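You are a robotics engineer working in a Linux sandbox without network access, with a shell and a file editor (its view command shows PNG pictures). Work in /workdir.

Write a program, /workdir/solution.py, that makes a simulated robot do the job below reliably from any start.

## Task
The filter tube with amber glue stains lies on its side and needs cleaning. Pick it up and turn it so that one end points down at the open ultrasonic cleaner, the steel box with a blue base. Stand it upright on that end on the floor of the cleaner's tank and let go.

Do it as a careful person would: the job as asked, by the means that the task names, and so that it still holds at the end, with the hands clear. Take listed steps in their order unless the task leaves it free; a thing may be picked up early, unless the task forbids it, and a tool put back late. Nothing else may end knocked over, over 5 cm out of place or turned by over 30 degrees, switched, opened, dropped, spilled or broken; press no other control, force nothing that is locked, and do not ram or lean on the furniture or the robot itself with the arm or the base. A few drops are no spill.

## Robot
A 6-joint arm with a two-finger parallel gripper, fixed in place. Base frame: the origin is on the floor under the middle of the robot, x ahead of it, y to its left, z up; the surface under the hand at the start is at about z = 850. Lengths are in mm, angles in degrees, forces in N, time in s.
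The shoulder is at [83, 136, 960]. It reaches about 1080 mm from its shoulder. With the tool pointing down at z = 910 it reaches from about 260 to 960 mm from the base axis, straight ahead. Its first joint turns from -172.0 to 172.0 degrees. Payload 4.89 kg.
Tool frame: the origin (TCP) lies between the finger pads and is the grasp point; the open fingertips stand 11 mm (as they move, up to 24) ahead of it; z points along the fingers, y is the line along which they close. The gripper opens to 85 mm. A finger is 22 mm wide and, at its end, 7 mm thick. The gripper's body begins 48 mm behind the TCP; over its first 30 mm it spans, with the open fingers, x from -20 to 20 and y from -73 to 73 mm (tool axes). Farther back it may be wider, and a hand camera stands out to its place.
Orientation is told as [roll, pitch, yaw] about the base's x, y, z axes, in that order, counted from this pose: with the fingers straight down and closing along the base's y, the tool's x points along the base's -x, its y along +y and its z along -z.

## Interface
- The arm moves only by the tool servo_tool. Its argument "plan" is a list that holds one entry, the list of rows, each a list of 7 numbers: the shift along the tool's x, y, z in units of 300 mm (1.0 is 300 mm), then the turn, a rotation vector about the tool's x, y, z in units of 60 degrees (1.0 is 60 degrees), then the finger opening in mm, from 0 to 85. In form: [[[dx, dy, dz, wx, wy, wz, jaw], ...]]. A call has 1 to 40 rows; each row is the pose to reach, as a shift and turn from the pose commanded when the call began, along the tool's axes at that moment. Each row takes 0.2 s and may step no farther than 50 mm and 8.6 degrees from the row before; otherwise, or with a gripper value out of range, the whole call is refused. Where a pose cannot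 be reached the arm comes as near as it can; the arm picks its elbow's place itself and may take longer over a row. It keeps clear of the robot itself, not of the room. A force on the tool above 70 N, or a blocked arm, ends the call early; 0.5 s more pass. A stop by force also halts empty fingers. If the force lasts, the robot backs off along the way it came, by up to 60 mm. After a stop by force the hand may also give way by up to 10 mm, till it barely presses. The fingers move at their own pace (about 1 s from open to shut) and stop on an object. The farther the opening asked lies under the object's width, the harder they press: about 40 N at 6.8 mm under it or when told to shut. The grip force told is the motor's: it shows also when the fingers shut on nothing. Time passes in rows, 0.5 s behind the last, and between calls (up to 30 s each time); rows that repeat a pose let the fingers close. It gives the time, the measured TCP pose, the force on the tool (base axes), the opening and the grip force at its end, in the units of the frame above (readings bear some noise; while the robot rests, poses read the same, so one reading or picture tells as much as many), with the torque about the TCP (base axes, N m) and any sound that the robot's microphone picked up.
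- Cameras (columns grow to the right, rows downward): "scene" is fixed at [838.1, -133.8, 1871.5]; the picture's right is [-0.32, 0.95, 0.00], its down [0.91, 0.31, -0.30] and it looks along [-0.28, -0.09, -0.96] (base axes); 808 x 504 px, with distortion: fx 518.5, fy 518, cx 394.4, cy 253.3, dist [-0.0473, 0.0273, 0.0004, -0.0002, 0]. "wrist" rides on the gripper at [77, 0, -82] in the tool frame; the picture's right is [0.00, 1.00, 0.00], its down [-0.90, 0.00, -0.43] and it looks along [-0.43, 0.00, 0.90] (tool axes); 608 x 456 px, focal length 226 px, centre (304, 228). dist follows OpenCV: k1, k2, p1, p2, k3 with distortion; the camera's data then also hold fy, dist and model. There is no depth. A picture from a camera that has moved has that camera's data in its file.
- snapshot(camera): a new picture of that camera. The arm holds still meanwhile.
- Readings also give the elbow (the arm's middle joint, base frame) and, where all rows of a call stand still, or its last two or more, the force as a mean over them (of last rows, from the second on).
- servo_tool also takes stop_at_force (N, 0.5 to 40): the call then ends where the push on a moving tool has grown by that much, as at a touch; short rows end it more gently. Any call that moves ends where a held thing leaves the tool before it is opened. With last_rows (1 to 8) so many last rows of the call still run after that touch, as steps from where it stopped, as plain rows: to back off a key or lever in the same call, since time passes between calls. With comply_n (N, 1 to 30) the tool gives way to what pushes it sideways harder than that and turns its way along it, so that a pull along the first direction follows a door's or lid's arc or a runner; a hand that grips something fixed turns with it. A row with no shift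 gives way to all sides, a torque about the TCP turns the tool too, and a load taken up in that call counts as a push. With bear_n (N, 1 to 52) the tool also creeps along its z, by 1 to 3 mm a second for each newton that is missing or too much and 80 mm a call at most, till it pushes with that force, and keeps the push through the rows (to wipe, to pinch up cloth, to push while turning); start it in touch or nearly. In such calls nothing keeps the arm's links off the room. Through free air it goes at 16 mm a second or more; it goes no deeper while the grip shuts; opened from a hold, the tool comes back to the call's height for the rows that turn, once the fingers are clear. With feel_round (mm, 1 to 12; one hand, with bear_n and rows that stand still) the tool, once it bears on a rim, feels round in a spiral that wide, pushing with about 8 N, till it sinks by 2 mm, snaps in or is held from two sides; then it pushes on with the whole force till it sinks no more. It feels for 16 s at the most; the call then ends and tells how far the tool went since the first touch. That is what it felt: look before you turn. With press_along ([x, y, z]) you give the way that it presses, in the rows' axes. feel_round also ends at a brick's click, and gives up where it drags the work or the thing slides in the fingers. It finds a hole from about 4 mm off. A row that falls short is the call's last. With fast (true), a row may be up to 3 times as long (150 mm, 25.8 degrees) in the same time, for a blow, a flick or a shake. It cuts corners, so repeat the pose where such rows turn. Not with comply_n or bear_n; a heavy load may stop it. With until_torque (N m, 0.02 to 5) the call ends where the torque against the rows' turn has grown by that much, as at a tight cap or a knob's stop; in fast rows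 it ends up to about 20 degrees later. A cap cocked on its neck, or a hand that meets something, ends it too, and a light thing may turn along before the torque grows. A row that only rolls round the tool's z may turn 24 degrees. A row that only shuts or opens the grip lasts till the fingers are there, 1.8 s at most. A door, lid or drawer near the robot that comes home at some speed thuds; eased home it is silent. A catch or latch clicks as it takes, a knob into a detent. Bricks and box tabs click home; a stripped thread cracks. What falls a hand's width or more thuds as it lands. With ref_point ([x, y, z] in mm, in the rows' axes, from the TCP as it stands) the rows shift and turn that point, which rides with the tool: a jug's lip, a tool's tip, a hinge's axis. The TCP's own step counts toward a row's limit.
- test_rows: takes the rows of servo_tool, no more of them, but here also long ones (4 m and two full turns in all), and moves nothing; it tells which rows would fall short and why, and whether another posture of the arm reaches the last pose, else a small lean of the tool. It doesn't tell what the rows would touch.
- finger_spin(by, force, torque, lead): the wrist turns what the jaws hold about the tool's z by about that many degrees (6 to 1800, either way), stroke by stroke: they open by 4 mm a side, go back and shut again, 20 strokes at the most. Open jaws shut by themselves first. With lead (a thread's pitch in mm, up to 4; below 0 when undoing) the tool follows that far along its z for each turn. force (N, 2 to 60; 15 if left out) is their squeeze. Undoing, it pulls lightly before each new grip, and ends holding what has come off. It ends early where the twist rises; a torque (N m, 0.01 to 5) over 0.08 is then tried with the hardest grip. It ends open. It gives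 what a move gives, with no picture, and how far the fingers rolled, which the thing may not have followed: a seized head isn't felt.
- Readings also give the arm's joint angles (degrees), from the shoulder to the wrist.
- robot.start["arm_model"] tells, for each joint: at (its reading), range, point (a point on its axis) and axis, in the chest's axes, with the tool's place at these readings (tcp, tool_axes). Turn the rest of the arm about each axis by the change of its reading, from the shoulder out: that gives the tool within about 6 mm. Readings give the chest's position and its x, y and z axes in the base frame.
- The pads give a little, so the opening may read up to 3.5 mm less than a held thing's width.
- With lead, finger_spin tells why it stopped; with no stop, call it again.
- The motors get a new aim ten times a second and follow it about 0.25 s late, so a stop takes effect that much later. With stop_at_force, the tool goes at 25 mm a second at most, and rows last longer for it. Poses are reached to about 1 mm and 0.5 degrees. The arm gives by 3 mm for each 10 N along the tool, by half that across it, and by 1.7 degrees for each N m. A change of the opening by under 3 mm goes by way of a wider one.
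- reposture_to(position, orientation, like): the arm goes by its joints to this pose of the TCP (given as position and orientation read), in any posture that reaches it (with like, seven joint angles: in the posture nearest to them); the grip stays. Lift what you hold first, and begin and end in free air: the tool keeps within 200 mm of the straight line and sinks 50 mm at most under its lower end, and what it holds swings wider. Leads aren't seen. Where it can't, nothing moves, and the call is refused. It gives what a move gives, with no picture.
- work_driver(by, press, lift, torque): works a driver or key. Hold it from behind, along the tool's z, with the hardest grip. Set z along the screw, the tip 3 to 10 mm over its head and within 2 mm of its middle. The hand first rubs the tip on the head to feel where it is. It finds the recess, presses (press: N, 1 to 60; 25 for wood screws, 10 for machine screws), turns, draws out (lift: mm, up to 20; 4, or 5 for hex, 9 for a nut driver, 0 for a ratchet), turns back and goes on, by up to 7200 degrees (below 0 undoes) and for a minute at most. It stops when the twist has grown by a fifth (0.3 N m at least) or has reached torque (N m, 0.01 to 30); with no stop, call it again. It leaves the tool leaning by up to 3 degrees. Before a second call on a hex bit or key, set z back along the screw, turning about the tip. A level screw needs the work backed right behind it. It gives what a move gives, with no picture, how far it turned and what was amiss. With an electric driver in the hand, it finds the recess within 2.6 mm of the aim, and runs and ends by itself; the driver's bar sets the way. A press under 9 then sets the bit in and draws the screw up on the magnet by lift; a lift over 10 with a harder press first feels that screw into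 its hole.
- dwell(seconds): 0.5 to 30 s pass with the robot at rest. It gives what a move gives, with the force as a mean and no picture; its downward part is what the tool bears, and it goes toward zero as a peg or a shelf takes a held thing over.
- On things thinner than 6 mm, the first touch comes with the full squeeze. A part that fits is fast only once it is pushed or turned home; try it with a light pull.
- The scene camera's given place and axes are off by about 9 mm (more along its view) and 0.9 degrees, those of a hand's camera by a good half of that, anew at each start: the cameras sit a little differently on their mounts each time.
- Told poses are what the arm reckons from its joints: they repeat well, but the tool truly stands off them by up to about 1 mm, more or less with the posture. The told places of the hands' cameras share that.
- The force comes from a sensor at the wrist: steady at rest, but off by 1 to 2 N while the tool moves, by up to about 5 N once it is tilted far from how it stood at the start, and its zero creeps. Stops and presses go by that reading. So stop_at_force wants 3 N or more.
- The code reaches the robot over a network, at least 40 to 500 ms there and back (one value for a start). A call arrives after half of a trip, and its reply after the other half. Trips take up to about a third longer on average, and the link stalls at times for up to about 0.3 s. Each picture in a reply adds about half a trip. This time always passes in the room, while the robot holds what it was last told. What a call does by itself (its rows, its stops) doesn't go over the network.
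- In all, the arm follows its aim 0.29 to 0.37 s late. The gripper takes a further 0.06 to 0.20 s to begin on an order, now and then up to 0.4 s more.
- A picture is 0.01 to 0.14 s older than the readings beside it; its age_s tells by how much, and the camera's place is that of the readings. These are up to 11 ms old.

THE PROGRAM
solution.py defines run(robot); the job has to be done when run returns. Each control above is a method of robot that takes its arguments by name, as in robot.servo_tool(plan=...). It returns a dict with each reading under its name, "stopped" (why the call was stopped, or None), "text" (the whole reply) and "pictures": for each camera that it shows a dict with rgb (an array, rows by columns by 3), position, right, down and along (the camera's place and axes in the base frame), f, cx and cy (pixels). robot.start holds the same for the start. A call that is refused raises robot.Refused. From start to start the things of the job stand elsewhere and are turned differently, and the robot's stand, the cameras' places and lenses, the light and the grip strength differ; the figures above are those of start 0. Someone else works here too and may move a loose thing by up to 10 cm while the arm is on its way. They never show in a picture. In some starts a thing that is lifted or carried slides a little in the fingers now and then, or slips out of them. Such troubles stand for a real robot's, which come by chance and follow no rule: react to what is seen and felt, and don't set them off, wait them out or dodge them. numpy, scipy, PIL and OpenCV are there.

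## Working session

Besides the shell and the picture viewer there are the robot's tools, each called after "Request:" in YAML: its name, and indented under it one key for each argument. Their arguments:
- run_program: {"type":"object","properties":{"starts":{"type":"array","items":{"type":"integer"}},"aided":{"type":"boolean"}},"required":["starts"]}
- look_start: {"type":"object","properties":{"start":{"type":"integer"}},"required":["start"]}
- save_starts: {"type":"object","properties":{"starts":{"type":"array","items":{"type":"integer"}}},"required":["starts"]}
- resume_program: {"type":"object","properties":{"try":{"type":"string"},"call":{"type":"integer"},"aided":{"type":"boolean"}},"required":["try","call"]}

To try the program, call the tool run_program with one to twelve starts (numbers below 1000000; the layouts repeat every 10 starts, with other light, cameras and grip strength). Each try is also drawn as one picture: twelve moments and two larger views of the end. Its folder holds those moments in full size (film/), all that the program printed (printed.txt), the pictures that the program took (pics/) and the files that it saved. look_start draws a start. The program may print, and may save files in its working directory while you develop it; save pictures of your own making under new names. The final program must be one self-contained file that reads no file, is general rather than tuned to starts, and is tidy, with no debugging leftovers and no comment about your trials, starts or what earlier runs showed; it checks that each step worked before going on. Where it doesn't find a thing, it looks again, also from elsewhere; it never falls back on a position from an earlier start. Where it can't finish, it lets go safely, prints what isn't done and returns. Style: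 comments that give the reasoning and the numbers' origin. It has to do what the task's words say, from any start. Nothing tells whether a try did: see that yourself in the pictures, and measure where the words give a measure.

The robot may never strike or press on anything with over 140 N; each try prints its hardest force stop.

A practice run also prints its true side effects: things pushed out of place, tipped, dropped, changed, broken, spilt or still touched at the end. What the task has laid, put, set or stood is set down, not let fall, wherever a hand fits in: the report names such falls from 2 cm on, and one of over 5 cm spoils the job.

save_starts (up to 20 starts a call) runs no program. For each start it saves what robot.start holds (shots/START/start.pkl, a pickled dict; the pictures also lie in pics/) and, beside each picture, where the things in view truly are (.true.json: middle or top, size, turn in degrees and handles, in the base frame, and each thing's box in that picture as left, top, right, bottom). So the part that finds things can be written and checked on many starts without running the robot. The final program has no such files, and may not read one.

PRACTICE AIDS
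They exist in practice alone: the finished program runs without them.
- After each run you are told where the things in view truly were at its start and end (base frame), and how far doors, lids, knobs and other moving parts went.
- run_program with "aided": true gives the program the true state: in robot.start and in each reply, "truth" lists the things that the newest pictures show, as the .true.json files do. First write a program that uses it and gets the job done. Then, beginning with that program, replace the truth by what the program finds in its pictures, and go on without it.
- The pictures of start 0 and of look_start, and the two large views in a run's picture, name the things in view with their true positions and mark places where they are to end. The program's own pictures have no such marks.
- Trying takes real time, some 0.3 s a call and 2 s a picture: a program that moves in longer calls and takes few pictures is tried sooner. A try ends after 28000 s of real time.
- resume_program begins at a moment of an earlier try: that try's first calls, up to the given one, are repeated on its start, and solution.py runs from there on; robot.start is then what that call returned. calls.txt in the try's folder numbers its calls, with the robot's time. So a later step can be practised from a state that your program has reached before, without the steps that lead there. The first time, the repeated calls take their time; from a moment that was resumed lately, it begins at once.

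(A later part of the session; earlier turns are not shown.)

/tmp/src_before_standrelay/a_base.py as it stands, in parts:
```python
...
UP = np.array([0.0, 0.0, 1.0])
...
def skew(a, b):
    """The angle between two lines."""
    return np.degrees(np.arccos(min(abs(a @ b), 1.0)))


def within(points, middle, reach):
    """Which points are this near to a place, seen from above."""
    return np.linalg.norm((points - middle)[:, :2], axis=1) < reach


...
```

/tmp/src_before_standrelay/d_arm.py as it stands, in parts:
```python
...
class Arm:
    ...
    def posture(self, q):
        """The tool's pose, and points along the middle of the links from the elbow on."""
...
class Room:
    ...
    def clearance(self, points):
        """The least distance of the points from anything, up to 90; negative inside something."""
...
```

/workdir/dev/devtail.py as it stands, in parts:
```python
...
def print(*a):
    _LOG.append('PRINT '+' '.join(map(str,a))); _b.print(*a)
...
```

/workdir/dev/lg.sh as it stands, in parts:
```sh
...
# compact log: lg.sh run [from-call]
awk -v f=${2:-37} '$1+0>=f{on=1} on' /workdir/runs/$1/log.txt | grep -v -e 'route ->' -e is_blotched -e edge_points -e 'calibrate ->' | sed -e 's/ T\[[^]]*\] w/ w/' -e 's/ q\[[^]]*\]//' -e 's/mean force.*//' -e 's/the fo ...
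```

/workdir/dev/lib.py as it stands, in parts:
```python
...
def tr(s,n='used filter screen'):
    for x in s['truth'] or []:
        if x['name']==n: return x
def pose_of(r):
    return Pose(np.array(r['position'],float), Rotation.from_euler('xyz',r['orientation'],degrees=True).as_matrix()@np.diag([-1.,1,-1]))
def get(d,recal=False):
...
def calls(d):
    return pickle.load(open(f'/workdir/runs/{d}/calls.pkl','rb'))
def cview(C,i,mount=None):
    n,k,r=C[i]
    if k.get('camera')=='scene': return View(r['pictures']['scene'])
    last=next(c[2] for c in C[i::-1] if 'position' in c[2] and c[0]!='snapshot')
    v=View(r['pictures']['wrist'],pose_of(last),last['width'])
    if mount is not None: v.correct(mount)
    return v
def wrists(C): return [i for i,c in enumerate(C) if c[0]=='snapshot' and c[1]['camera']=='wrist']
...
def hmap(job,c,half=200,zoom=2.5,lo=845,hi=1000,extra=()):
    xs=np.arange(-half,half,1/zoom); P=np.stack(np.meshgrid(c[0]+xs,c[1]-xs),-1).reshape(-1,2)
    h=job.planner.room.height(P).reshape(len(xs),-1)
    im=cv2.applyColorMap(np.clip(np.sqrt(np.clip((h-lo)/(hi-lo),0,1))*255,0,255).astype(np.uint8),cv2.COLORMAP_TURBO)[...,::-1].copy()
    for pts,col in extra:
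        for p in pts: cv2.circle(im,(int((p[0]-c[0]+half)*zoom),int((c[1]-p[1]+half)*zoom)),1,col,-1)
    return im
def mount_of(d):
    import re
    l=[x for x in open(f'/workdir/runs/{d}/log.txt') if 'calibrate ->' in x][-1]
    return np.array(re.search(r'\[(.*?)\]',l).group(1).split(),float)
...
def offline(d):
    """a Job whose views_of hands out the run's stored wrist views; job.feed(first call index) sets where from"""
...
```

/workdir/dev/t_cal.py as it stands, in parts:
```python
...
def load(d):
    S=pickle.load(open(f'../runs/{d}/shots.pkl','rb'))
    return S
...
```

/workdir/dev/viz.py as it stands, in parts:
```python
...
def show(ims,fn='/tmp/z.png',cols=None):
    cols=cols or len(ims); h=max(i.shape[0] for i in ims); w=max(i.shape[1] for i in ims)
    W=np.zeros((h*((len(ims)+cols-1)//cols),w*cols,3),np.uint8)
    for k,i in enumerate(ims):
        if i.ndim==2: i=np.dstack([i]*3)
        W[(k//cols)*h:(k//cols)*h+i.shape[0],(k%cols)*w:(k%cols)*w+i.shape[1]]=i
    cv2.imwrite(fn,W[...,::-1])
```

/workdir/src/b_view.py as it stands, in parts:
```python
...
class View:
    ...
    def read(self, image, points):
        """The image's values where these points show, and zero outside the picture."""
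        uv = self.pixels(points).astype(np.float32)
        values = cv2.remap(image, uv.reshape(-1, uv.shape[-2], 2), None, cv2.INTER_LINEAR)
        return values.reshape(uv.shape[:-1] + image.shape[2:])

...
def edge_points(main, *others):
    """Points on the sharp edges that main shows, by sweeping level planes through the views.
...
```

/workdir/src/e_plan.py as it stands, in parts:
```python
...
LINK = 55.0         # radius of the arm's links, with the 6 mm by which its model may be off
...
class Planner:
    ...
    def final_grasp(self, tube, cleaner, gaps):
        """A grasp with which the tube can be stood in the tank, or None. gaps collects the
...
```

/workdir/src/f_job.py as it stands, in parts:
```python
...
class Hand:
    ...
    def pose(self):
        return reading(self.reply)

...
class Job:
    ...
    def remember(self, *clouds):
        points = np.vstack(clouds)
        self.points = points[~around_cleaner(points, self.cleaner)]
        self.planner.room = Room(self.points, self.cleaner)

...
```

View /tmp/z.png

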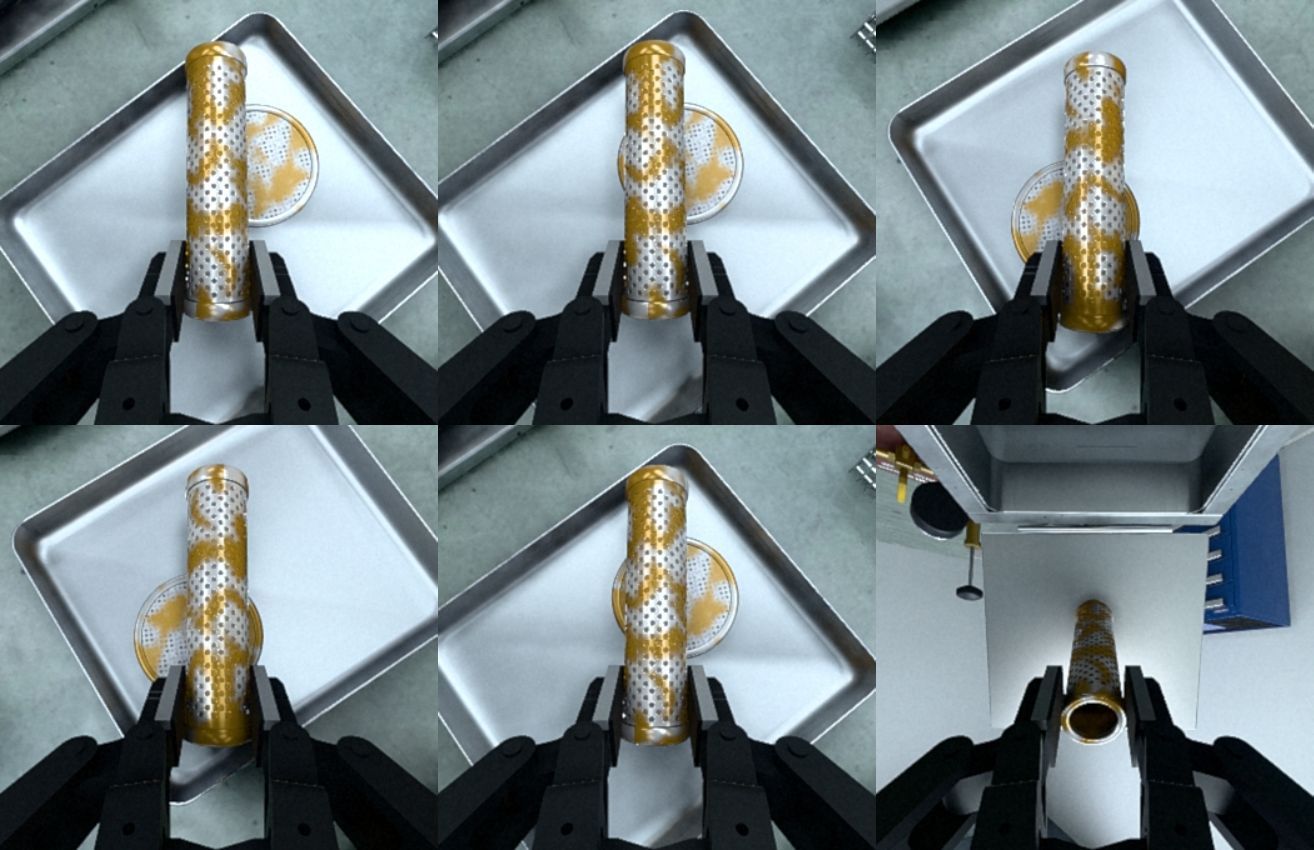

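```bash
cd /workdir/dev && cat > t41.py <<'EOF'
from lib import *
# every lift: true in-hand pose of the tube at the grip and at later pictures
def inhand(C,i):
    t=tr(C[i][2])
    if t is None: return None
    last=next(c[2] for c in C[i::-1] if 'position' in c[2] and c[0]!='snapshot'); P=pose_of(last)
    return (np.array(t['centre'])-P.p)@P.R,t['tilt'],P,last
for d in sorted(glob.glob('../runs/0*/calls.pkl')):
    d=d.split('/')[2]
    if d<'009': continue
    C=calls(d); L=open(f'../runs/{d}/log.txt').read()
    for i,c in enumerate(C[:-3]):
        if c[0]=='servo_tool' and c[1]['plan'][0][-1][6]==0 and C[i+1][0]=='snapshot' and 25<c[2]['width']<31 and len(c[1]['plan'][0])==2 and C[i-1][0]=='snapshot' and c[2]['position'][2]<960:
            a=inhand(C,i+1)
            if a is None: continue
            out=''; j=i+2
            while j<len(C) and (C[j][0]=='snapshot' or C[j][1]['plan'][0][-1][6]==0):
                if C[j][0]=='snapshot':
                    b=inhand(C,j)
                    if b and np.linalg.norm(b[0]-a[0])>2.5: out+=' d%s'%(b[0]-a[0]).round().astype(int)
                    elif b: out+=' .'
                elif C[j][2]['width']<20: out+=' SLIP call+%d dz%.0f dt%.1f'%(j-i-1,C[j][2]['position'][2]-c[2]['position'][2],C[j][2]['clock']-c[2]['clock']); break
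                j+=1
            print(d[:3],d[9:],a[0].round().astype(int),'l%.0f'%skew(a[2].R[:,2],UP),'g%.0f'%C[i+2][2].get('grip_force',0),'z%.0f'%tr(C[i+1][2])['centre'][2],out)
EOF
python t41.py
```

```text
009 0 [40  0 32] l24 g40 z868  . .
009 1 [34 -1 37] l32 g37 z868  . .
009 4 [35  0 36] l32 g26 z868  . .
010 5 [31  0 40] l32 g20 z868  . d[5 0 6] d[5 1 6]
010 7 [32 -1 37] l32 g28 z868  . .
010 8 [33  0 38] l32 g39 z868  . .
010 9 [29  1 32] l32 g28 z869  . .
011 12 [35  0 33] l28 g24 z868  SLIP call+2 dz207 dt4.9
011 22 [28  0 41] l36 g40 z868  . .
011 6 [29  1 37] l36 g27 z868  . d[ 1 -1  5] d[ 1 -1  5]
012 10 [37  1 32] l24 g23 z868  . .
012 11 [30  1 32] l32 g38 z868  . .
012 13 [35  0 37] l32 g28 z868  . .
012 32 [29  0 37] l32 g21 z868  . .
013 19 [ 1  0 10] l0 g31 z868 
013 19 [38  0 33] l28 g32 z868  . d[ 0  1 13] d[ 1  1 14]
013 42 [36  1 35] l24 g33 z868  . .
014 20 [33  0 33] l28 g39 z868  .
014 20 [28  0 35] l32 g38 z864  d[-48   0  36] SLIP call+4 dz218 dt9.3
014 20 [40  0 35] l24 g39 z864  . .
014 21 [31  0 36] l32 g20 z868  .
014 24 [35 -1 38] l32 g32 z868  .
014 26 [28  1 34] l32 g43 z868  .
014 26 [25  0 36] l53 g44 z907  . .
015 100 [32  0 31] l28 g45 z868  . . .
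015 101 [35  0 37] l32 g40 z868  . .
015 102 [32  1 38] l32 g30 z868  . .
015 103 [32  0 40] l36 g35 z868  . .
015 104 [34  0 36] l32 g21 z868  . .
015 105 [34  0 36] l32 g38 z868  d[-2  1  3] d[-4  0  9] d[-5  0  9]
015 106 [33  0 38] l32 g31 z868  . .
015 107 [34  0 36] l32 g31 z868  . .
015 108 [35  0 40] l32 g39 z868  . .
015 109 [35  0 34] l28 g21 z869  . .
016 111 [35  0 37] l32 g42 z868  . d[-1  0  4] d[-2  0  4]
016 111 [33  0 35] l32 g41 z868  d[-2  0  4] d[-6  0  6] d[-6  0  5]
016 115 [37 -1 37] l32 g25 z868  . .
016 115 [25  0 40] l42 g25 z865  . .
017 120 [38  0 32] l24 g30 z868 
017 120 [ 8  0 44] l20 g30 z907  . .
017 125 [31  1 35] l32 g27 z868 
017 125 [ 8  1 41] l20 g27 z911  . .
017 128 [33  2 36] l32 g35 z868 
017 128 [ 7  1 40] l20 g35 z911  . .
019 130 [32  0 37] l32 g23 z868 
019 130 [32  0 31] l24 g23 z864 
019 130 [33  1 34] l28 g23 z864 
019 130 [-3 -1 13] l15 g22 z865 
019 130 [31  0 37] l32 g23 z868  . .
019 131 [34  0 37] l32 g41 z868 
019 131 [32 -1 36] l23 g41 z877 
019 131 [33  0 37] l32 g41 z864 
019 131 [36  1 33] l28 g41 z866  . d[-2  0  3]
019 132 [33 -1 36] l32 g1 z868  SLIP call+2 dz40 dt4.0
019 132 [34  0 32] l28 g31 z869 
019 132 [34  0 31] l28 g25 z869  SLIP call+1 dz40 dt3.3
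019 132 [34  0 32] l28 g31 z869 
019 132 [19  0 19] l15 g30 z868 
019 132 [33  0 31] l27 g31 z868  . d[-3  0  3] d[-2  1  4]
019 133 [33  0 36] l32 g35 z868 
019 133 [31  0 38] l28 g35 z876 
019 133 [35  0 35] l20 g35 z880 
019 133 [29 -1 39] l36 g35 z864  . d[3 1 2]
019 136 [29  0 34] l32 g43 z868 
019 136 [29  0 34] l25 g42 z876 
019 136 [36  1 30] l24 g42 z871 
019 136 [33  0 35] l32 g30 z871  SLIP call+1 dz40 dt2.5
019 136 [34  0 36] l32 g8 z871  SLIP call+1 dz40 dt2.4
019 136 [29  1 33] l32 g32 z871  SLIP call+1 dz36 dt2.2
019 136 [33  0 34] l32 g27 z871  SLIP call+1 dz41 dt2.8
019 136 [33  0 35] l32 g43 z871  . d[-41   0  29]
019 139 [34 -1 37] l32 g26 z868 
019 139 [32 -1 36] l24 g26 z876 
019 139 [31  0 37] l23 g26 z877 
019 139 [36 -1 37] l28 g26 z868  . .
```

```bash
cd /workdir/dev && cat > t42.py <<'EOF'
from lib import *
# when did any other thing move?
for d in sys.argv[1:]:
    C=calls(d); last={}
    for i,c in enumerate(C):
        seen={}
        for x in c[2].get('truth') or []: seen.setdefault(x['name'],[]).append(x)
        for n,xs in seen.items():
            if len(xs)>1 or n=='used filter screen' or 'cord' in n or 'case' in n or 'coil' in n and 'tester' not in n or n in('glue nozzle','cleaning wire tube'): continue
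            x=xs[0]; v=np.r_[x['centre'],x.get('yaw',0) or 0,[x[k] for k in x if k in('angle','value','at','q')]]
            if n in last and len(v)==len(last[n][1]) and 0.05<abs(v-last[n][1]).max()<100 and (abs(v-last[n][1]).max()>1.5 or 'cleaner' in n or 'crank' in n): print(d,n,'calls',last[n][0],'->',i,(v-last[n][1]))
            last[n]=(i,v)
EOF
python t42.py 019_start133 019_start136 019_start130 019_start131 019_start132 019_start139; python - <<'EOF'
import pickle
C=pickle.load(open('/workdir/runs/019_start136/calls.pkl','rb'))
prev=None
for i,c in enumerate(C):
    for x in c[2].get('truth') or []:
        if x['name']=='encoder wheel crank':
            k={a:b for a,b in x.items() if a not in('box','boxes')}
            if k!=prev: print(i,k)
            prev=k
EOF
```

```text
019_start136 used strainer disc calls 312 -> 313 [ 6. -3.  0.  0.]
019_start130 wire basket calls 108 -> 109 [3. 4. 0. 2.]
019_start130 wire basket calls 172 -> 173 [5. 6. 0. 2.]
019_start131 wine-red-ring seal kit calls 119 -> 120 [-4.  2.  0.  1.]
0 {'name': 'encoder wheel crank', 'centre': [643.0, 150.0, 914.0], 'handles': [[669.0, 150.0, 893.0]], 'moves': 'turns', 'axis': [-1.0, 0.0, 0.0], 'pivot': [631.0, 150.0, 916.0], 'now': 0.0, 'shut_open': [0.0, 360.0]}
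147 {'name': 'encoder wheel crank', 'centre': [643.0, 150.0, 914.0], 'handles': [[669.0, 150.0, 893.0]], 'moves': 'turns', 'axis': [-1.0, 0.0, 0.0], 'pivot': [631.0, 150.0, 916.0], 'now': -0.2, 'shut_open': [0.0, 360.0]}
```

```bash
cd /workdir && grep -n -E '^(14[4-8]) |DEV' runs/019_start136/log.txt | cut -c1-200; echo; grep -v -e 'route ->' -e is_blotched -e edge_points -e 'calibrate ->' runs/019_start133/log.txt | sed -e 's/mean force.*//' -e 's/the force on the tool changed.*/TOUCH/' | tail -32 | cut -c1-170; python - <<'EOF'
import pickle
C=pickle.load(open('/workdir/runs/019_start133/calls.pkl','rb'))
prev=None
for i,c in enumerate(C):
    for x in c[2].get('truth') or []:
        if x['name']=='ultrasonic cleaner':
            k=(x['centre'],x['yaw'])
            if k!=prev: print(i,k)
            prev=k
EOF
```

```text
158:DEV DROP from +73
231:DEV DROP from +185
302:144 snap wrist ([797.0, 130.0, 871.0], -101.0, 90)
304:145 t284.0 n7 [752.5, 138.7, 923.3] F[1.6, -0.2, 0.3] T[0.05, 0.26, -0.01] w28.5 q[2, 27, 99, 150, 95, -168] 
305:DEV DROP from +135
306:146 t286.3 n7 [724.4, 144.8, 1063.5] F[1.2, -1.0, 0.0] T[0.14, 0.19, 0.04] w28.5 q[1, 16, 88, 122, 90, -175] 
307:147 t288.0 n2 [724.4, 144.8, 1063.4] F[1.0, -0.3, 0.4] T[0.04, 0.15, 0.02] w45.6 q[1, 16, 88, 122, 90, -175] mean force: [0.95, -0.67, 0.38] heard: thud
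308:148 t289.9 n2 [724.4, 144.8, 1063.4] F[0.9, -0.3, 0.6] T[0.05, 0.15, 0.01] w0.0 q[1, 16, 88, 122, 90, -175] mean force: [1.03, -0.63, 0.57]

145 t261.2 n8 [392.9, -654.6, 894.5] F[-0.9, -0.6, -0.4] T[0.07, -0.15, 0.06] w40.6 q[-81, 32, 102, 162, 66, 141] hardest press of base, trunk or arm so far: 37 N
146 t264.3 n12 [392.7, -654.9, 878.4] F[0.0, -0.9, 0.0] T[0.12, -0.03, 0.04] w40.6 q[-81, 33, 102, 164, 66, 141] hardest press of base, trunk or arm so far: 37 N
147 snap wrist ([431.0, -683.0, 865.0], 53.0, 90)
  fit_tube -> (T[ 428.  -681.2  864.5] h142.8 e0.0, 0.76) [0.1s]
148 t266.3 n2 [392.6, -654.9, 878.7] F[-0.1, -1.0, 0.1] T[0.1, -0.06, 0.05] w28.9 q[-81, 33, 102, 164, 66, 141] 
149 snap wrist ([430.0, -683.0, 864.0], 53.0, 90)
  fit_tube -> (T[ 428.4 -682.2  864.5] h142.9 e-0.0, 0.63) [0.1s]
150 t268.6 n7 [392.8, -654.7, 918.0] F[-0.8, -0.5, -1.9] T[0.01, -0.2, 0.05] w28.9 q[-81, 30, 101, 159, 66, 141] hardest press of base, trunk or arm so far: 37 N
151 t271.1 n9 [392.9, -654.6, 1107.9] F[-0.9, -0.8, -1.6] T[0.06, -0.19, 0.08] w28.9 q[-81, 17, 88, 133, 66, 141] hardest press of base, trunk or arm so far: 37 N
152 snap wrist ([430.0, -683.0, 1094.0], 53.0, 90)
  follow_slide -> (T[28.4 -0.  37.6] h-0.6 e35.8, 1.00) [0.4s]
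  place -> (P[ 777.2  -40.  1048. ] h45 l54 s-1, 8.18) [0.2s]
153 t280.7 n40 [771.3, -114.4, 1236.2] F[-2.4, -0.2, -1.9] T[0.18, -0.36, -0.19] w28.9 q[-35, 14, 78, 112, 40, -45] hardest press of base, trunk or arm so far: 37 N
154 t282.9 n7 [776.2, -39.7, 1172.3] F[-2.6, 0.4, -0.7] T[0.06, -0.23, -0.29] w28.9 q[-30, 15, 87, 122, 38, -65] hardest press of base, trunk or arm so far: 37 N
155 snap wrist ([786.0, -29.0, 1122.0], -12.0, 1)
  follow_slide -> (T[31.7 -0.5 39.2] h-0.6 e35.7, 0.93) [0.4s]
  fit_cleaner -> (C[ 788.6  -31.6 1044. ] 45.1, 0.59) [0.0s]
156 t288.8 n23 [776.8, -39.9, 1059.9] F[-2.9, 0.2, -0.7] T[0.09, -0.28, -0.29] w28.9 q[-30, 21, 97, 137, 38, -65] hardest press of base, trunk or arm so far: 37 N
157 t291.0 n15 [776.3, -39.8, 1053.1] F[-2.6, 0.0, 0.2] T[0.14, -0.29, -0.25] w28.9 q[-30, 21, 98, 138, 38, -65] hardest press of base, trunk or arm so far: 37 N stopped 
  feel_down -> True [0.0s]
158 t292.7 n2 [776.3, -39.8, 1053.1] F[-2.4, -0.1, -0.8] T[0.14, -0.26, -0.23] w52.6 q[-30, 21, 98, 138, 38, -65] 
159 t295.2 n9 [776.6, -40.0, 1092.8] F[-2.4, -0.1, -1.7] T[0.21, -0.33, -0.24] w52.6 q[-30, 19, 95, 133, 38, -65] hardest press of base, trunk or arm so far: 37 N
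160 t297.0 n5 [776.6, -40.0, 1182.8] F[-2.3, -0.2, -1.5] T[0.2, -0.31, -0.23] w52.6 q[-30, 15, 86, 120, 38, -65] hardest press of base, trunk or arm so far: 37 N
161 t298.7 n2 [776.6, -40.0, 1182.8] F[-2.8, -0.1, -1.4] T[0.19, -0.34, -0.28] w85.0 q[-30, 15, 86, 120, 38, -65] 
162 t307.3 n39 [711.8, 19.4, 1286.3] F[-0.2, -0.3, -0.4] T[0.06, -0.04, -0.01] w85.0 q[-13, 14, 56, 83, 82, 149] hardest press of base, trunk or arm so far: 37 N
163 snap wrist ([786.0, -29.0, 1003.0], -12.0, 0)
164 t309.4 n6 [704.8, -131.1, 1286.8] F[0.1, 0.5, -0.7] T[-0.06, -0.02, -0.04] w85.0 q[-27, 16, 52, 80, 79, 135] hardest press of base, trunk or arm so far: 37 N
165 snap wrist ([786.0, -29.0, 1003.0], -12.0, 0)
  fit_tube -> (T[ 784.6  -31.3 1003. ] h0.0 e90.0, 0.35) [0.1s]
  standing_tube -> T[ 784.6  -31.3 1003. ] h0.0 e90.0 [0.1s]
  find_standing -> T[ 784.6  -31.3 1003. ] h0.0 e90.0 [0.3s]
PRINT Done: the tube stands upright on the floor of the cleaner's tank.
6 ([788.0, -30.0, 947.0], 46.0)
```

```bash
cd /workdir; for f in runs/0*/log.txt; do n=$(grep -n -m1 'hardest press' $f | cut -d: -f1); [ -n "$n" ] && { echo "== $f"; grep -o 'so far: [0-9]* N' $f | uniq | tr '\n' ' '; echo; sed -n "$((n-6)),$((n+1))p" $f | sed -e 's/mean force.*//' | cut -c1-200; }; done
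```

```text
== runs/019_start133/log.txt
so far: 37 N 
81 t150.7 n2 [500.9, -595.2, 894.7] F[-0.3, 0.6, 0.9] T[-0.11, -0.05, 0.03] w28.9 q[-62, 58, 34, 65, 93, -5] 
82 snap wrist ([476.0, -558.0, 876.0], 33.0, 98)
  fit_tube -> (T[ 476.8 -559.2  875.6] h123.8 e-7.9, 0.85) [0.1s]
83 t153.1 n7 [501.2, -595.1, 934.3] F[-0.5, 0.4, -0.2] T[-0.07, -0.05, -0.02] w28.9 q[-62, 58, 29, 60, 93, -5] 
DEV DROP from +122
84 t154.2 n4 [503.7, -598.7, 965.7] F[-0.3, 0.3, -0.3] T[-0.03, -0.01, 0.0] w28.9 q[-62, 69, 2, 41, 93, -5] out of reach, approached as far as the arm can: row 2 (row 2: joint 3 at its end (1 is at th
85 t155.7 n2 [504.0, -599.2, 965.8] F[-0.3, 0.5, 0.6] T[-0.07, -0.03, 0.0] w44.9 q[-62, 69, 2, 42, 93, -5] 
86 t157.4 n2 [504.0, -598.9, 963.9] F[-0.3, 0.9, 0.2] T[-0.1, -0.01, 0.0] w0.0 q[-62, 69, 3, 42, 93, -5] 
```

```bash
cd /workdir && python - <<'EOF'
import pickle
C=pickle.load(open('/workdir/runs/019_start133/calls.pkl','rb'))
print(C[84][2]['text'].split('truth')[0][-900:])
EOF
grep -l 'hardest press' runs/0*/printed.txt runs/0*/calls.txt 2>/dev/null; python - <<'EOF'
import pickle,glob,collections,re
# every kind of remark that the robot ever made in its replies
K=collections.Counter()
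for f in sorted(glob.glob('/workdir/runs/0*/calls.pkl')):
    seen=set()
    for c in pickle.load(open(f,'rb'))[1:]:
        if c[0]=='snapshot': continue
        for x in c[2]['text'].split('\n'):
            if not x.startswith(('clock','position','orient','ft_f','torque','width','grip_f','joint','elbow','chest','truth','mean force')): seen.add(re.sub(r'-?[\d.]+','#',x)[:110])
    K.update(seen)
for k,v in K.most_common(): print(v,k)
EOF
```

```text
clock: 154.2
position: [503.7, -598.7, 965.7]
orientation: [0.0, 30.8, -56.9]
ft_force: [-0.3, 0.3, -0.3]
torque: [-0.03, -0.01, 0.0]
width: 28.9
grip_force: 35.2
joint angles: [-62.8, 69.8, 0.0, 2.8, 41.9, 93.0, -5.1]
elbow: [247.9, -352.0, 1107.0]
out of reach, approached as far as the arm can: row 2 (row 2: joint 3 at its end (1 is at the shoulder); short by 11.0 mm and 1.0 degrees)
joints allow a turn about the tool's z of: [180.0, -170.0]
the upper arm leant on something, up to 27 N
chest position: [-0.0, 0.3, 959.8]
chest axes: [[1.0, 0.0, 0.0002], [0.0, 1.0, -0.0002], [-0.0002, 0.0002, 1.0]]
39 stopped in row #: the force on the tool changed by as much as was asked; the commanded pose now lies on the ro
10 heard: thud
4 stopped in row #: the held thing left the tool; the commanded pose is now the measured one
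3 heard: thud, thud
1 heard: thud, thud, thud
1 out of reach, approached as far as the arm can: row # (row #: the arm would meet the robot's body; short by # 
1 the forearm leant on something, up to # N
1 the upper arm leant on something, up to # N
1 out of reach, approached as far as the arm can: row # (row #: joint # at its end (# is at the shoulder); short
1 hardest press of base, trunk or arm so far: # N
```

```bash
cd /workdir && python - <<'EOF'
import pickle,glob
for f in sorted(glob.glob('/workdir/runs/0*/calls.pkl')):
    for i,c in enumerate(pickle.load(open(f,'rb'))[1:],1):
        if c[0]!='snapshot' and ('leant' in c[2]['text'] or 'out of reach' in c[2]['text']):
            print(f.split('/')[3],i,c[2]['position'],c[2]['joint angles'],[x[:140] for x in c[2]['text'].split('\n') if 'leant' in x or 'out of reach' in x])
EOF
```

```text
016_start115 128 [46.3, -342.6, 1259.5] [-103.8, -28.6, 0.0, 101.0, 89.8, 105.8, -111.8] ["out of reach, approached as far as the arm can: row 2 (row 2: the arm would meet the robot's body; short by 5.0 mm and 3.0 degrees)"]
016_start115 190 [49.0, -345.6, 1262.1] [-102.9, -28.2, 0.0, 100.6, 90.2, 106.1, -110.2] ["out of reach, approached as far as the arm can: row 2 (row 2: the arm would meet the robot's body; short by 6.0 mm and 4.0 degrees)"]
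016_start115 253 [50.0, -347.4, 1261.7] [-103.1, -28.0, 0.0, 100.4, 90.2, 105.7, -108.7] ["out of reach, approached as far as the arm can: row 2 (row 2: the arm would meet the robot's body; short by 9.0 mm and 5.0 degrees)"]
016_start115 314 [48.3, -345.2, 1262.4] [-103.2, -28.4, 0.0, 100.7, 90.4, 106.0, -110.7] ["out of reach, approached as far as the arm can: row 2 (row 2: the arm would meet the robot's body; short by 6.0 mm and 4.0 degrees)"]
016_start115 377 [50.0, -346.7, 1261.3] [-102.7, -27.8, 0.0, 100.3, 89.8, 106.2, -109.4] ["out of reach, approached as far as the arm can: row 2 (row 2: the arm would meet the robot's body; short by 8.0 mm and 4.0 degrees)"]
019_start132 44 [760.6, -545.1, 881.2] [-53.3, 51.6, 0.0, 64.4, 136.5, 65.0, 131.3] ['the forearm leant on something, up to 6 N']
019_start132 46 [760.9, -544.5, 881.5] [-53.3, 51.5, 0.0, 64.6, 136.7, 65.0, 131.3] ['the forearm leant on something, up to 13 N']
019_start132 48 [760.8, -544.3, 920.5] [-53.3, 49.1, 0.0, 62.9, 132.6, 65.0, 131.3] ['the forearm leant on something, up to 9 N']
019_start133 84 [503.7, -598.7, 965.7] [-62.8, 69.8, 0.0, 2.8, 41.9, 93.0, -5.1] ['out of reach, approached as far as the arm can: row 2 (row 2: joint 3 at its end (1 is at the shoulder); short by 11.0 mm and 1.0 degrees)', 'the upper arm leant on something, up to 27 N']
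019_start133 85 [504.0, -599.2, 965.8] [-62.8, 69.8, 0.0, 2.7, 42.0, 93.0, -5.1] ['the upper arm leant on something, up to 37 N']
019_start133 86 [504.0, -598.9, 963.9] [-62.8, 69.7, 0.0, 3.2, 42.1, 93.0, -5.1] ['the upper arm leant on something, up to 37 N']
019_start133 117 [505.4, -619.1, 982.1] [-63.2, 68.2, 0.0, 3.1, 46.2, 93.8, -9.2] ['out of reach, approached as far as the arm can: row 3 (row 3: joint 3 at its end (1 is at the shoulder); short by 18.0 mm and 3.0 degrees)']
```

```bash
cd /workdir/dev && cat > t43.py <<'EOF'
from lib import *
ims=[]
for d in sys.argv[1:]:
    job=offline(d); P=job.planner; C=job.C
    i=next(i for i,c in enumerate(C) if c[0]=='servo_tool' and c[1]['plan'][0][-1][6]==0)
    r=C[i][2]; q=np.array(r['joint angles'])[[0,1,3,4,5,6]]; pose,spine=P.arm.posture(q)
    cl=np.array([P.room.clearance(s[None]) for s in spine]); k=cl.argmin()
    g=P.final_grasp(job.last_seen,job.cleaner,{})
    print(d,i,'q',q,'spine gap %.1f at'%(cl.min()-LINK),k,spine[k],'plan',g and (round(g.score,1),g.pose.p))
    pts=job.points; 
    if 1:
        m=within(pts,spine[k],90)&(pts[:,2]>950); print('   near pts',m.sum(),np.percentile(pts[m][:,2],(10,50,90,100)) if m.any() else '')
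    ims.append(hmap(job,np.array([560,-380,0.]),300,1.1,845,1050,[(spine,(255,255,255))]))
show(ims,cols=3)
EOF
python t43.py 019_start132 015_start102 012_start32 013_start42 011_start22 011_start12
```

```text
019_start132 46 q [-53.3  51.5  64.6 136.7  65.  131.3] spine gap 35.0 at 0 [ 264.48 -262.68 1224.55] plan (np.float64(11.2), array([ 760.65, -560.75,  880.7 ]))
   near pts 0 
015_start102 46 q [-53.7  51.6  64.  135.8  64.7 130.9] spine gap 35.0 at 0 [ 262.72 -264.39 1223.79] plan (np.float64(13.3), array([ 760.22, -559.74,  882.67]))
   near pts 0 
012_start32 46 q [-53.5  52.   63.3 136.   64.9 131.3] spine gap 35.0 at 0 [ 264.84 -265.05 1221.66] plan (np.float64(13.7), array([ 764.33, -560.73,  883.27]))
   near pts 0 
013_start42 70 q [-50.1  49.7  64.4 132.3  74.3 139.9] spine gap 35.0 at 0 [ 273.26 -244.25 1234.96] plan (np.float64(5.0), array([ 760.19, -560.36,  883.77]))
   near pts 0 
011_start22 71 q [-55.4  68.3  26.3  91.5  54.   84.9] spine gap 35.0 at 0 [ 289.9  -321.07 1117.14] plan (np.float64(11.7), array([ 760.68, -559.59,  882.43]))
   near pts 0 
011_start12 46 q [-52.8  52.4  61.1 131.6  68.1 131.1] spine gap 35.0 at 0 [ 269.39 -264.02 1219.45] plan (np.float64(12.0), array([ 762.99, -561.92,  879.87]))
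   near pts 0 
```

View /tmp/z.png

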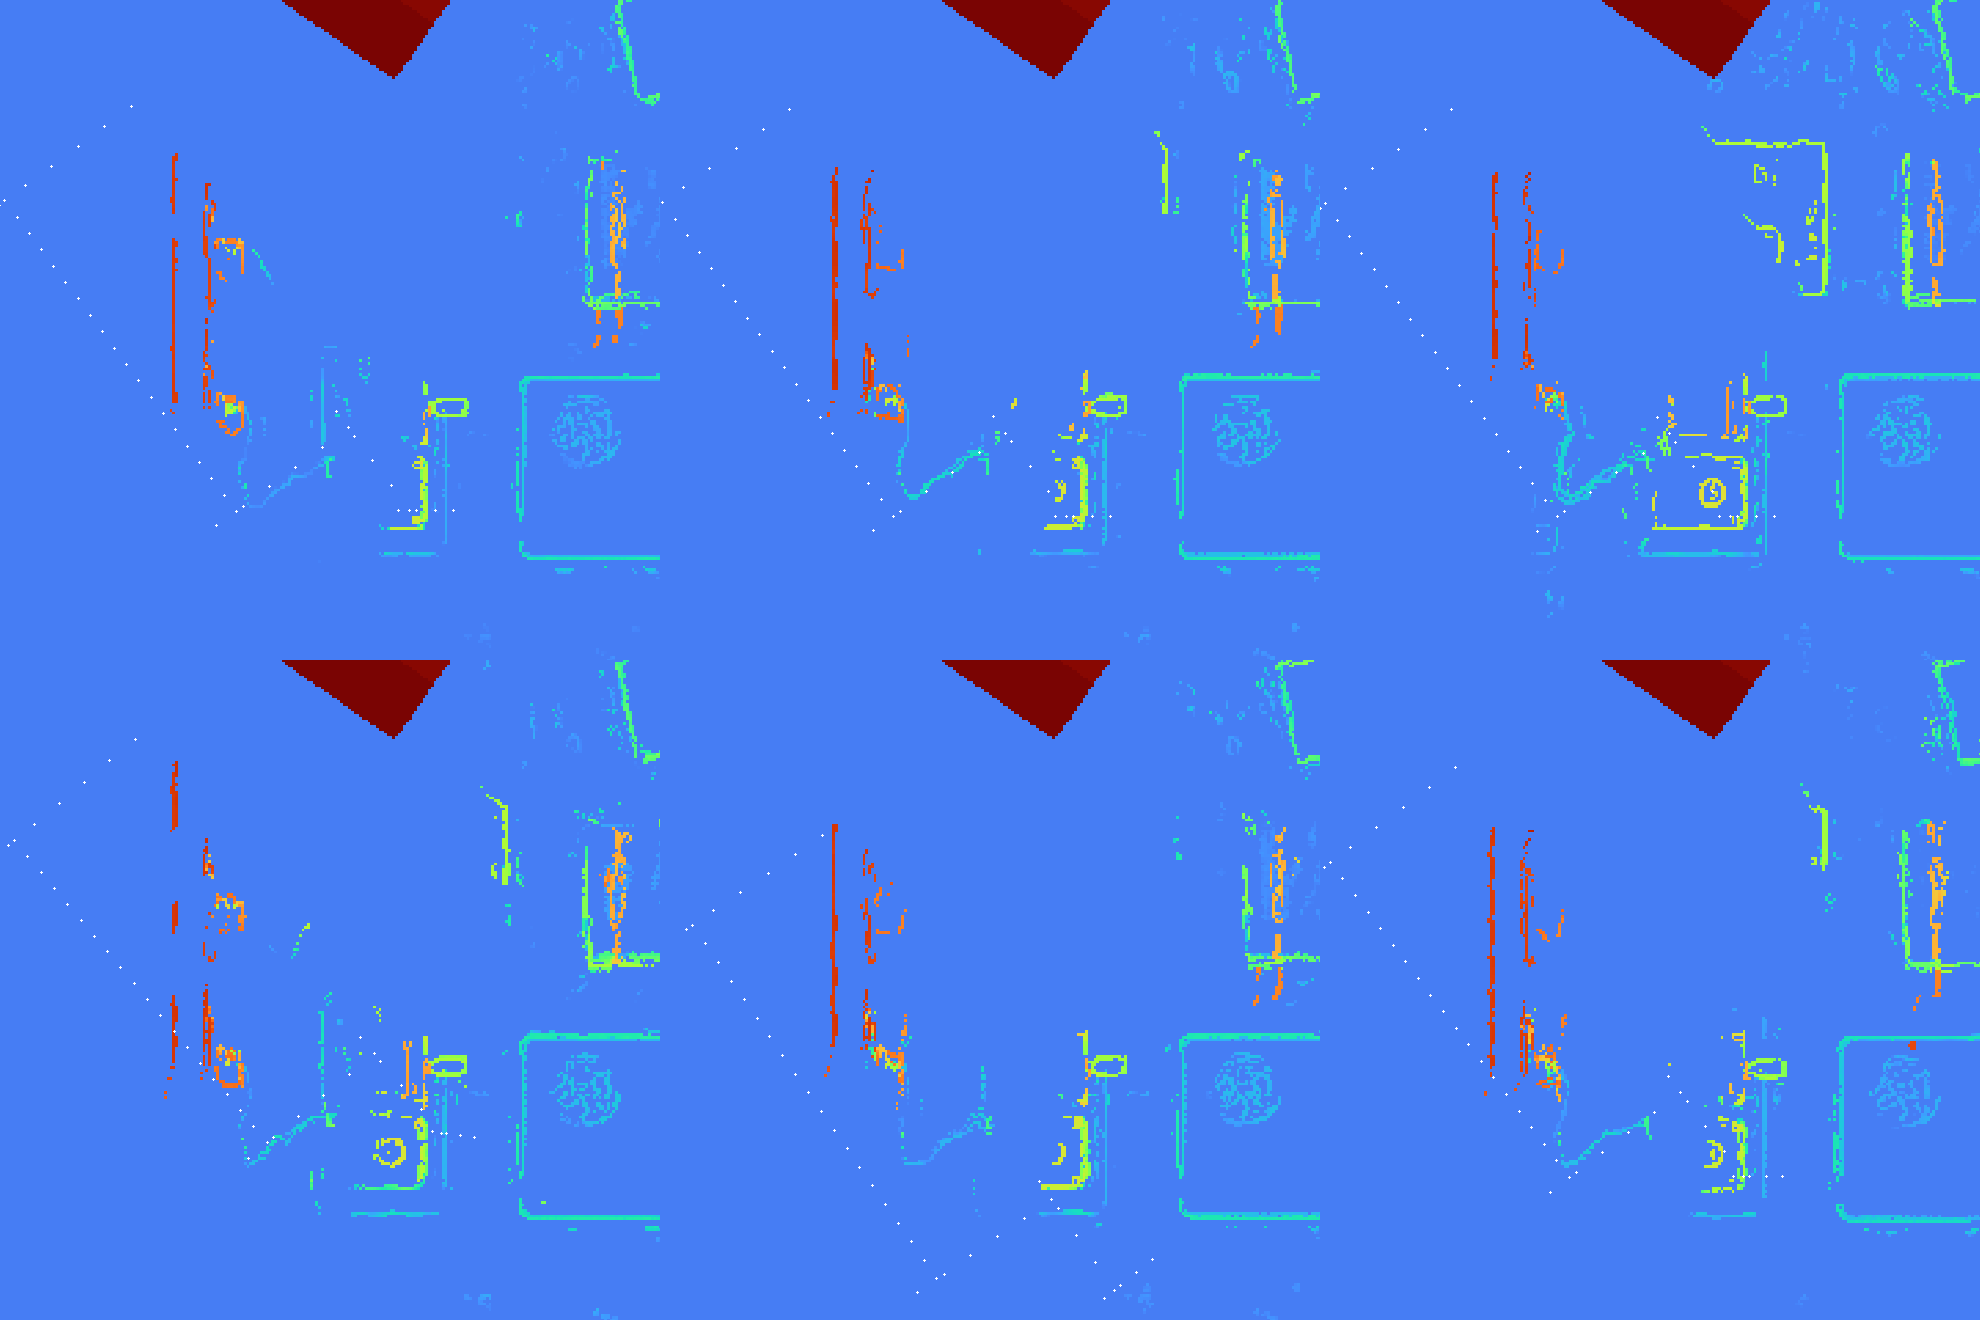

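```bash
cd /workdir/dev && cat > t44.py <<'EOF'
from lib import *
ims=[]
for d in sys.argv[1:]:
    job=offline(d); P=job.planner; C=job.C; m=mount_of(d)
    S=[i for i,c in enumerate(C) if c[0]=='snapshot' and c[1]['camera']=='scene'][2:4]; I=wrists(C)
    i=next(i for i,c in enumerate(C) if c[0]=='servo_tool' and c[1]['plan'][0][-1][6]==0)
    q=np.array(C[i][2]['joint angles'])[[0,1,3,4,5,6]]; pose,spine=P.arm.posture(q); clouds=[]
    for s in S:
        V=[cview(C,k,m) for k in [k for k in I if k>s][:3]]; pts=edge_points(*V); pts=pts[~within(pts,P.arm.base,250)]; clouds.append(pts)
        job.remember(pts); ims+= [cv2.resize(V[0].rgb,(560,420)),hmap(job,job.last_seen.centre,500,.42,845,1050,[(spine,(255,255,255))])]
    job.remember(*clouds); print(d,'gap with both',P.room.clearance(spine)-LINK)
show(ims,cols=4)
EOF
python t44.py 019_start132 019_start136 019_start139
```

```text
019_start132 gap with both -0.130979386042398
019_start136 gap with both 17.64195894280097
019_start139 gap with both 7.372368545246836
```

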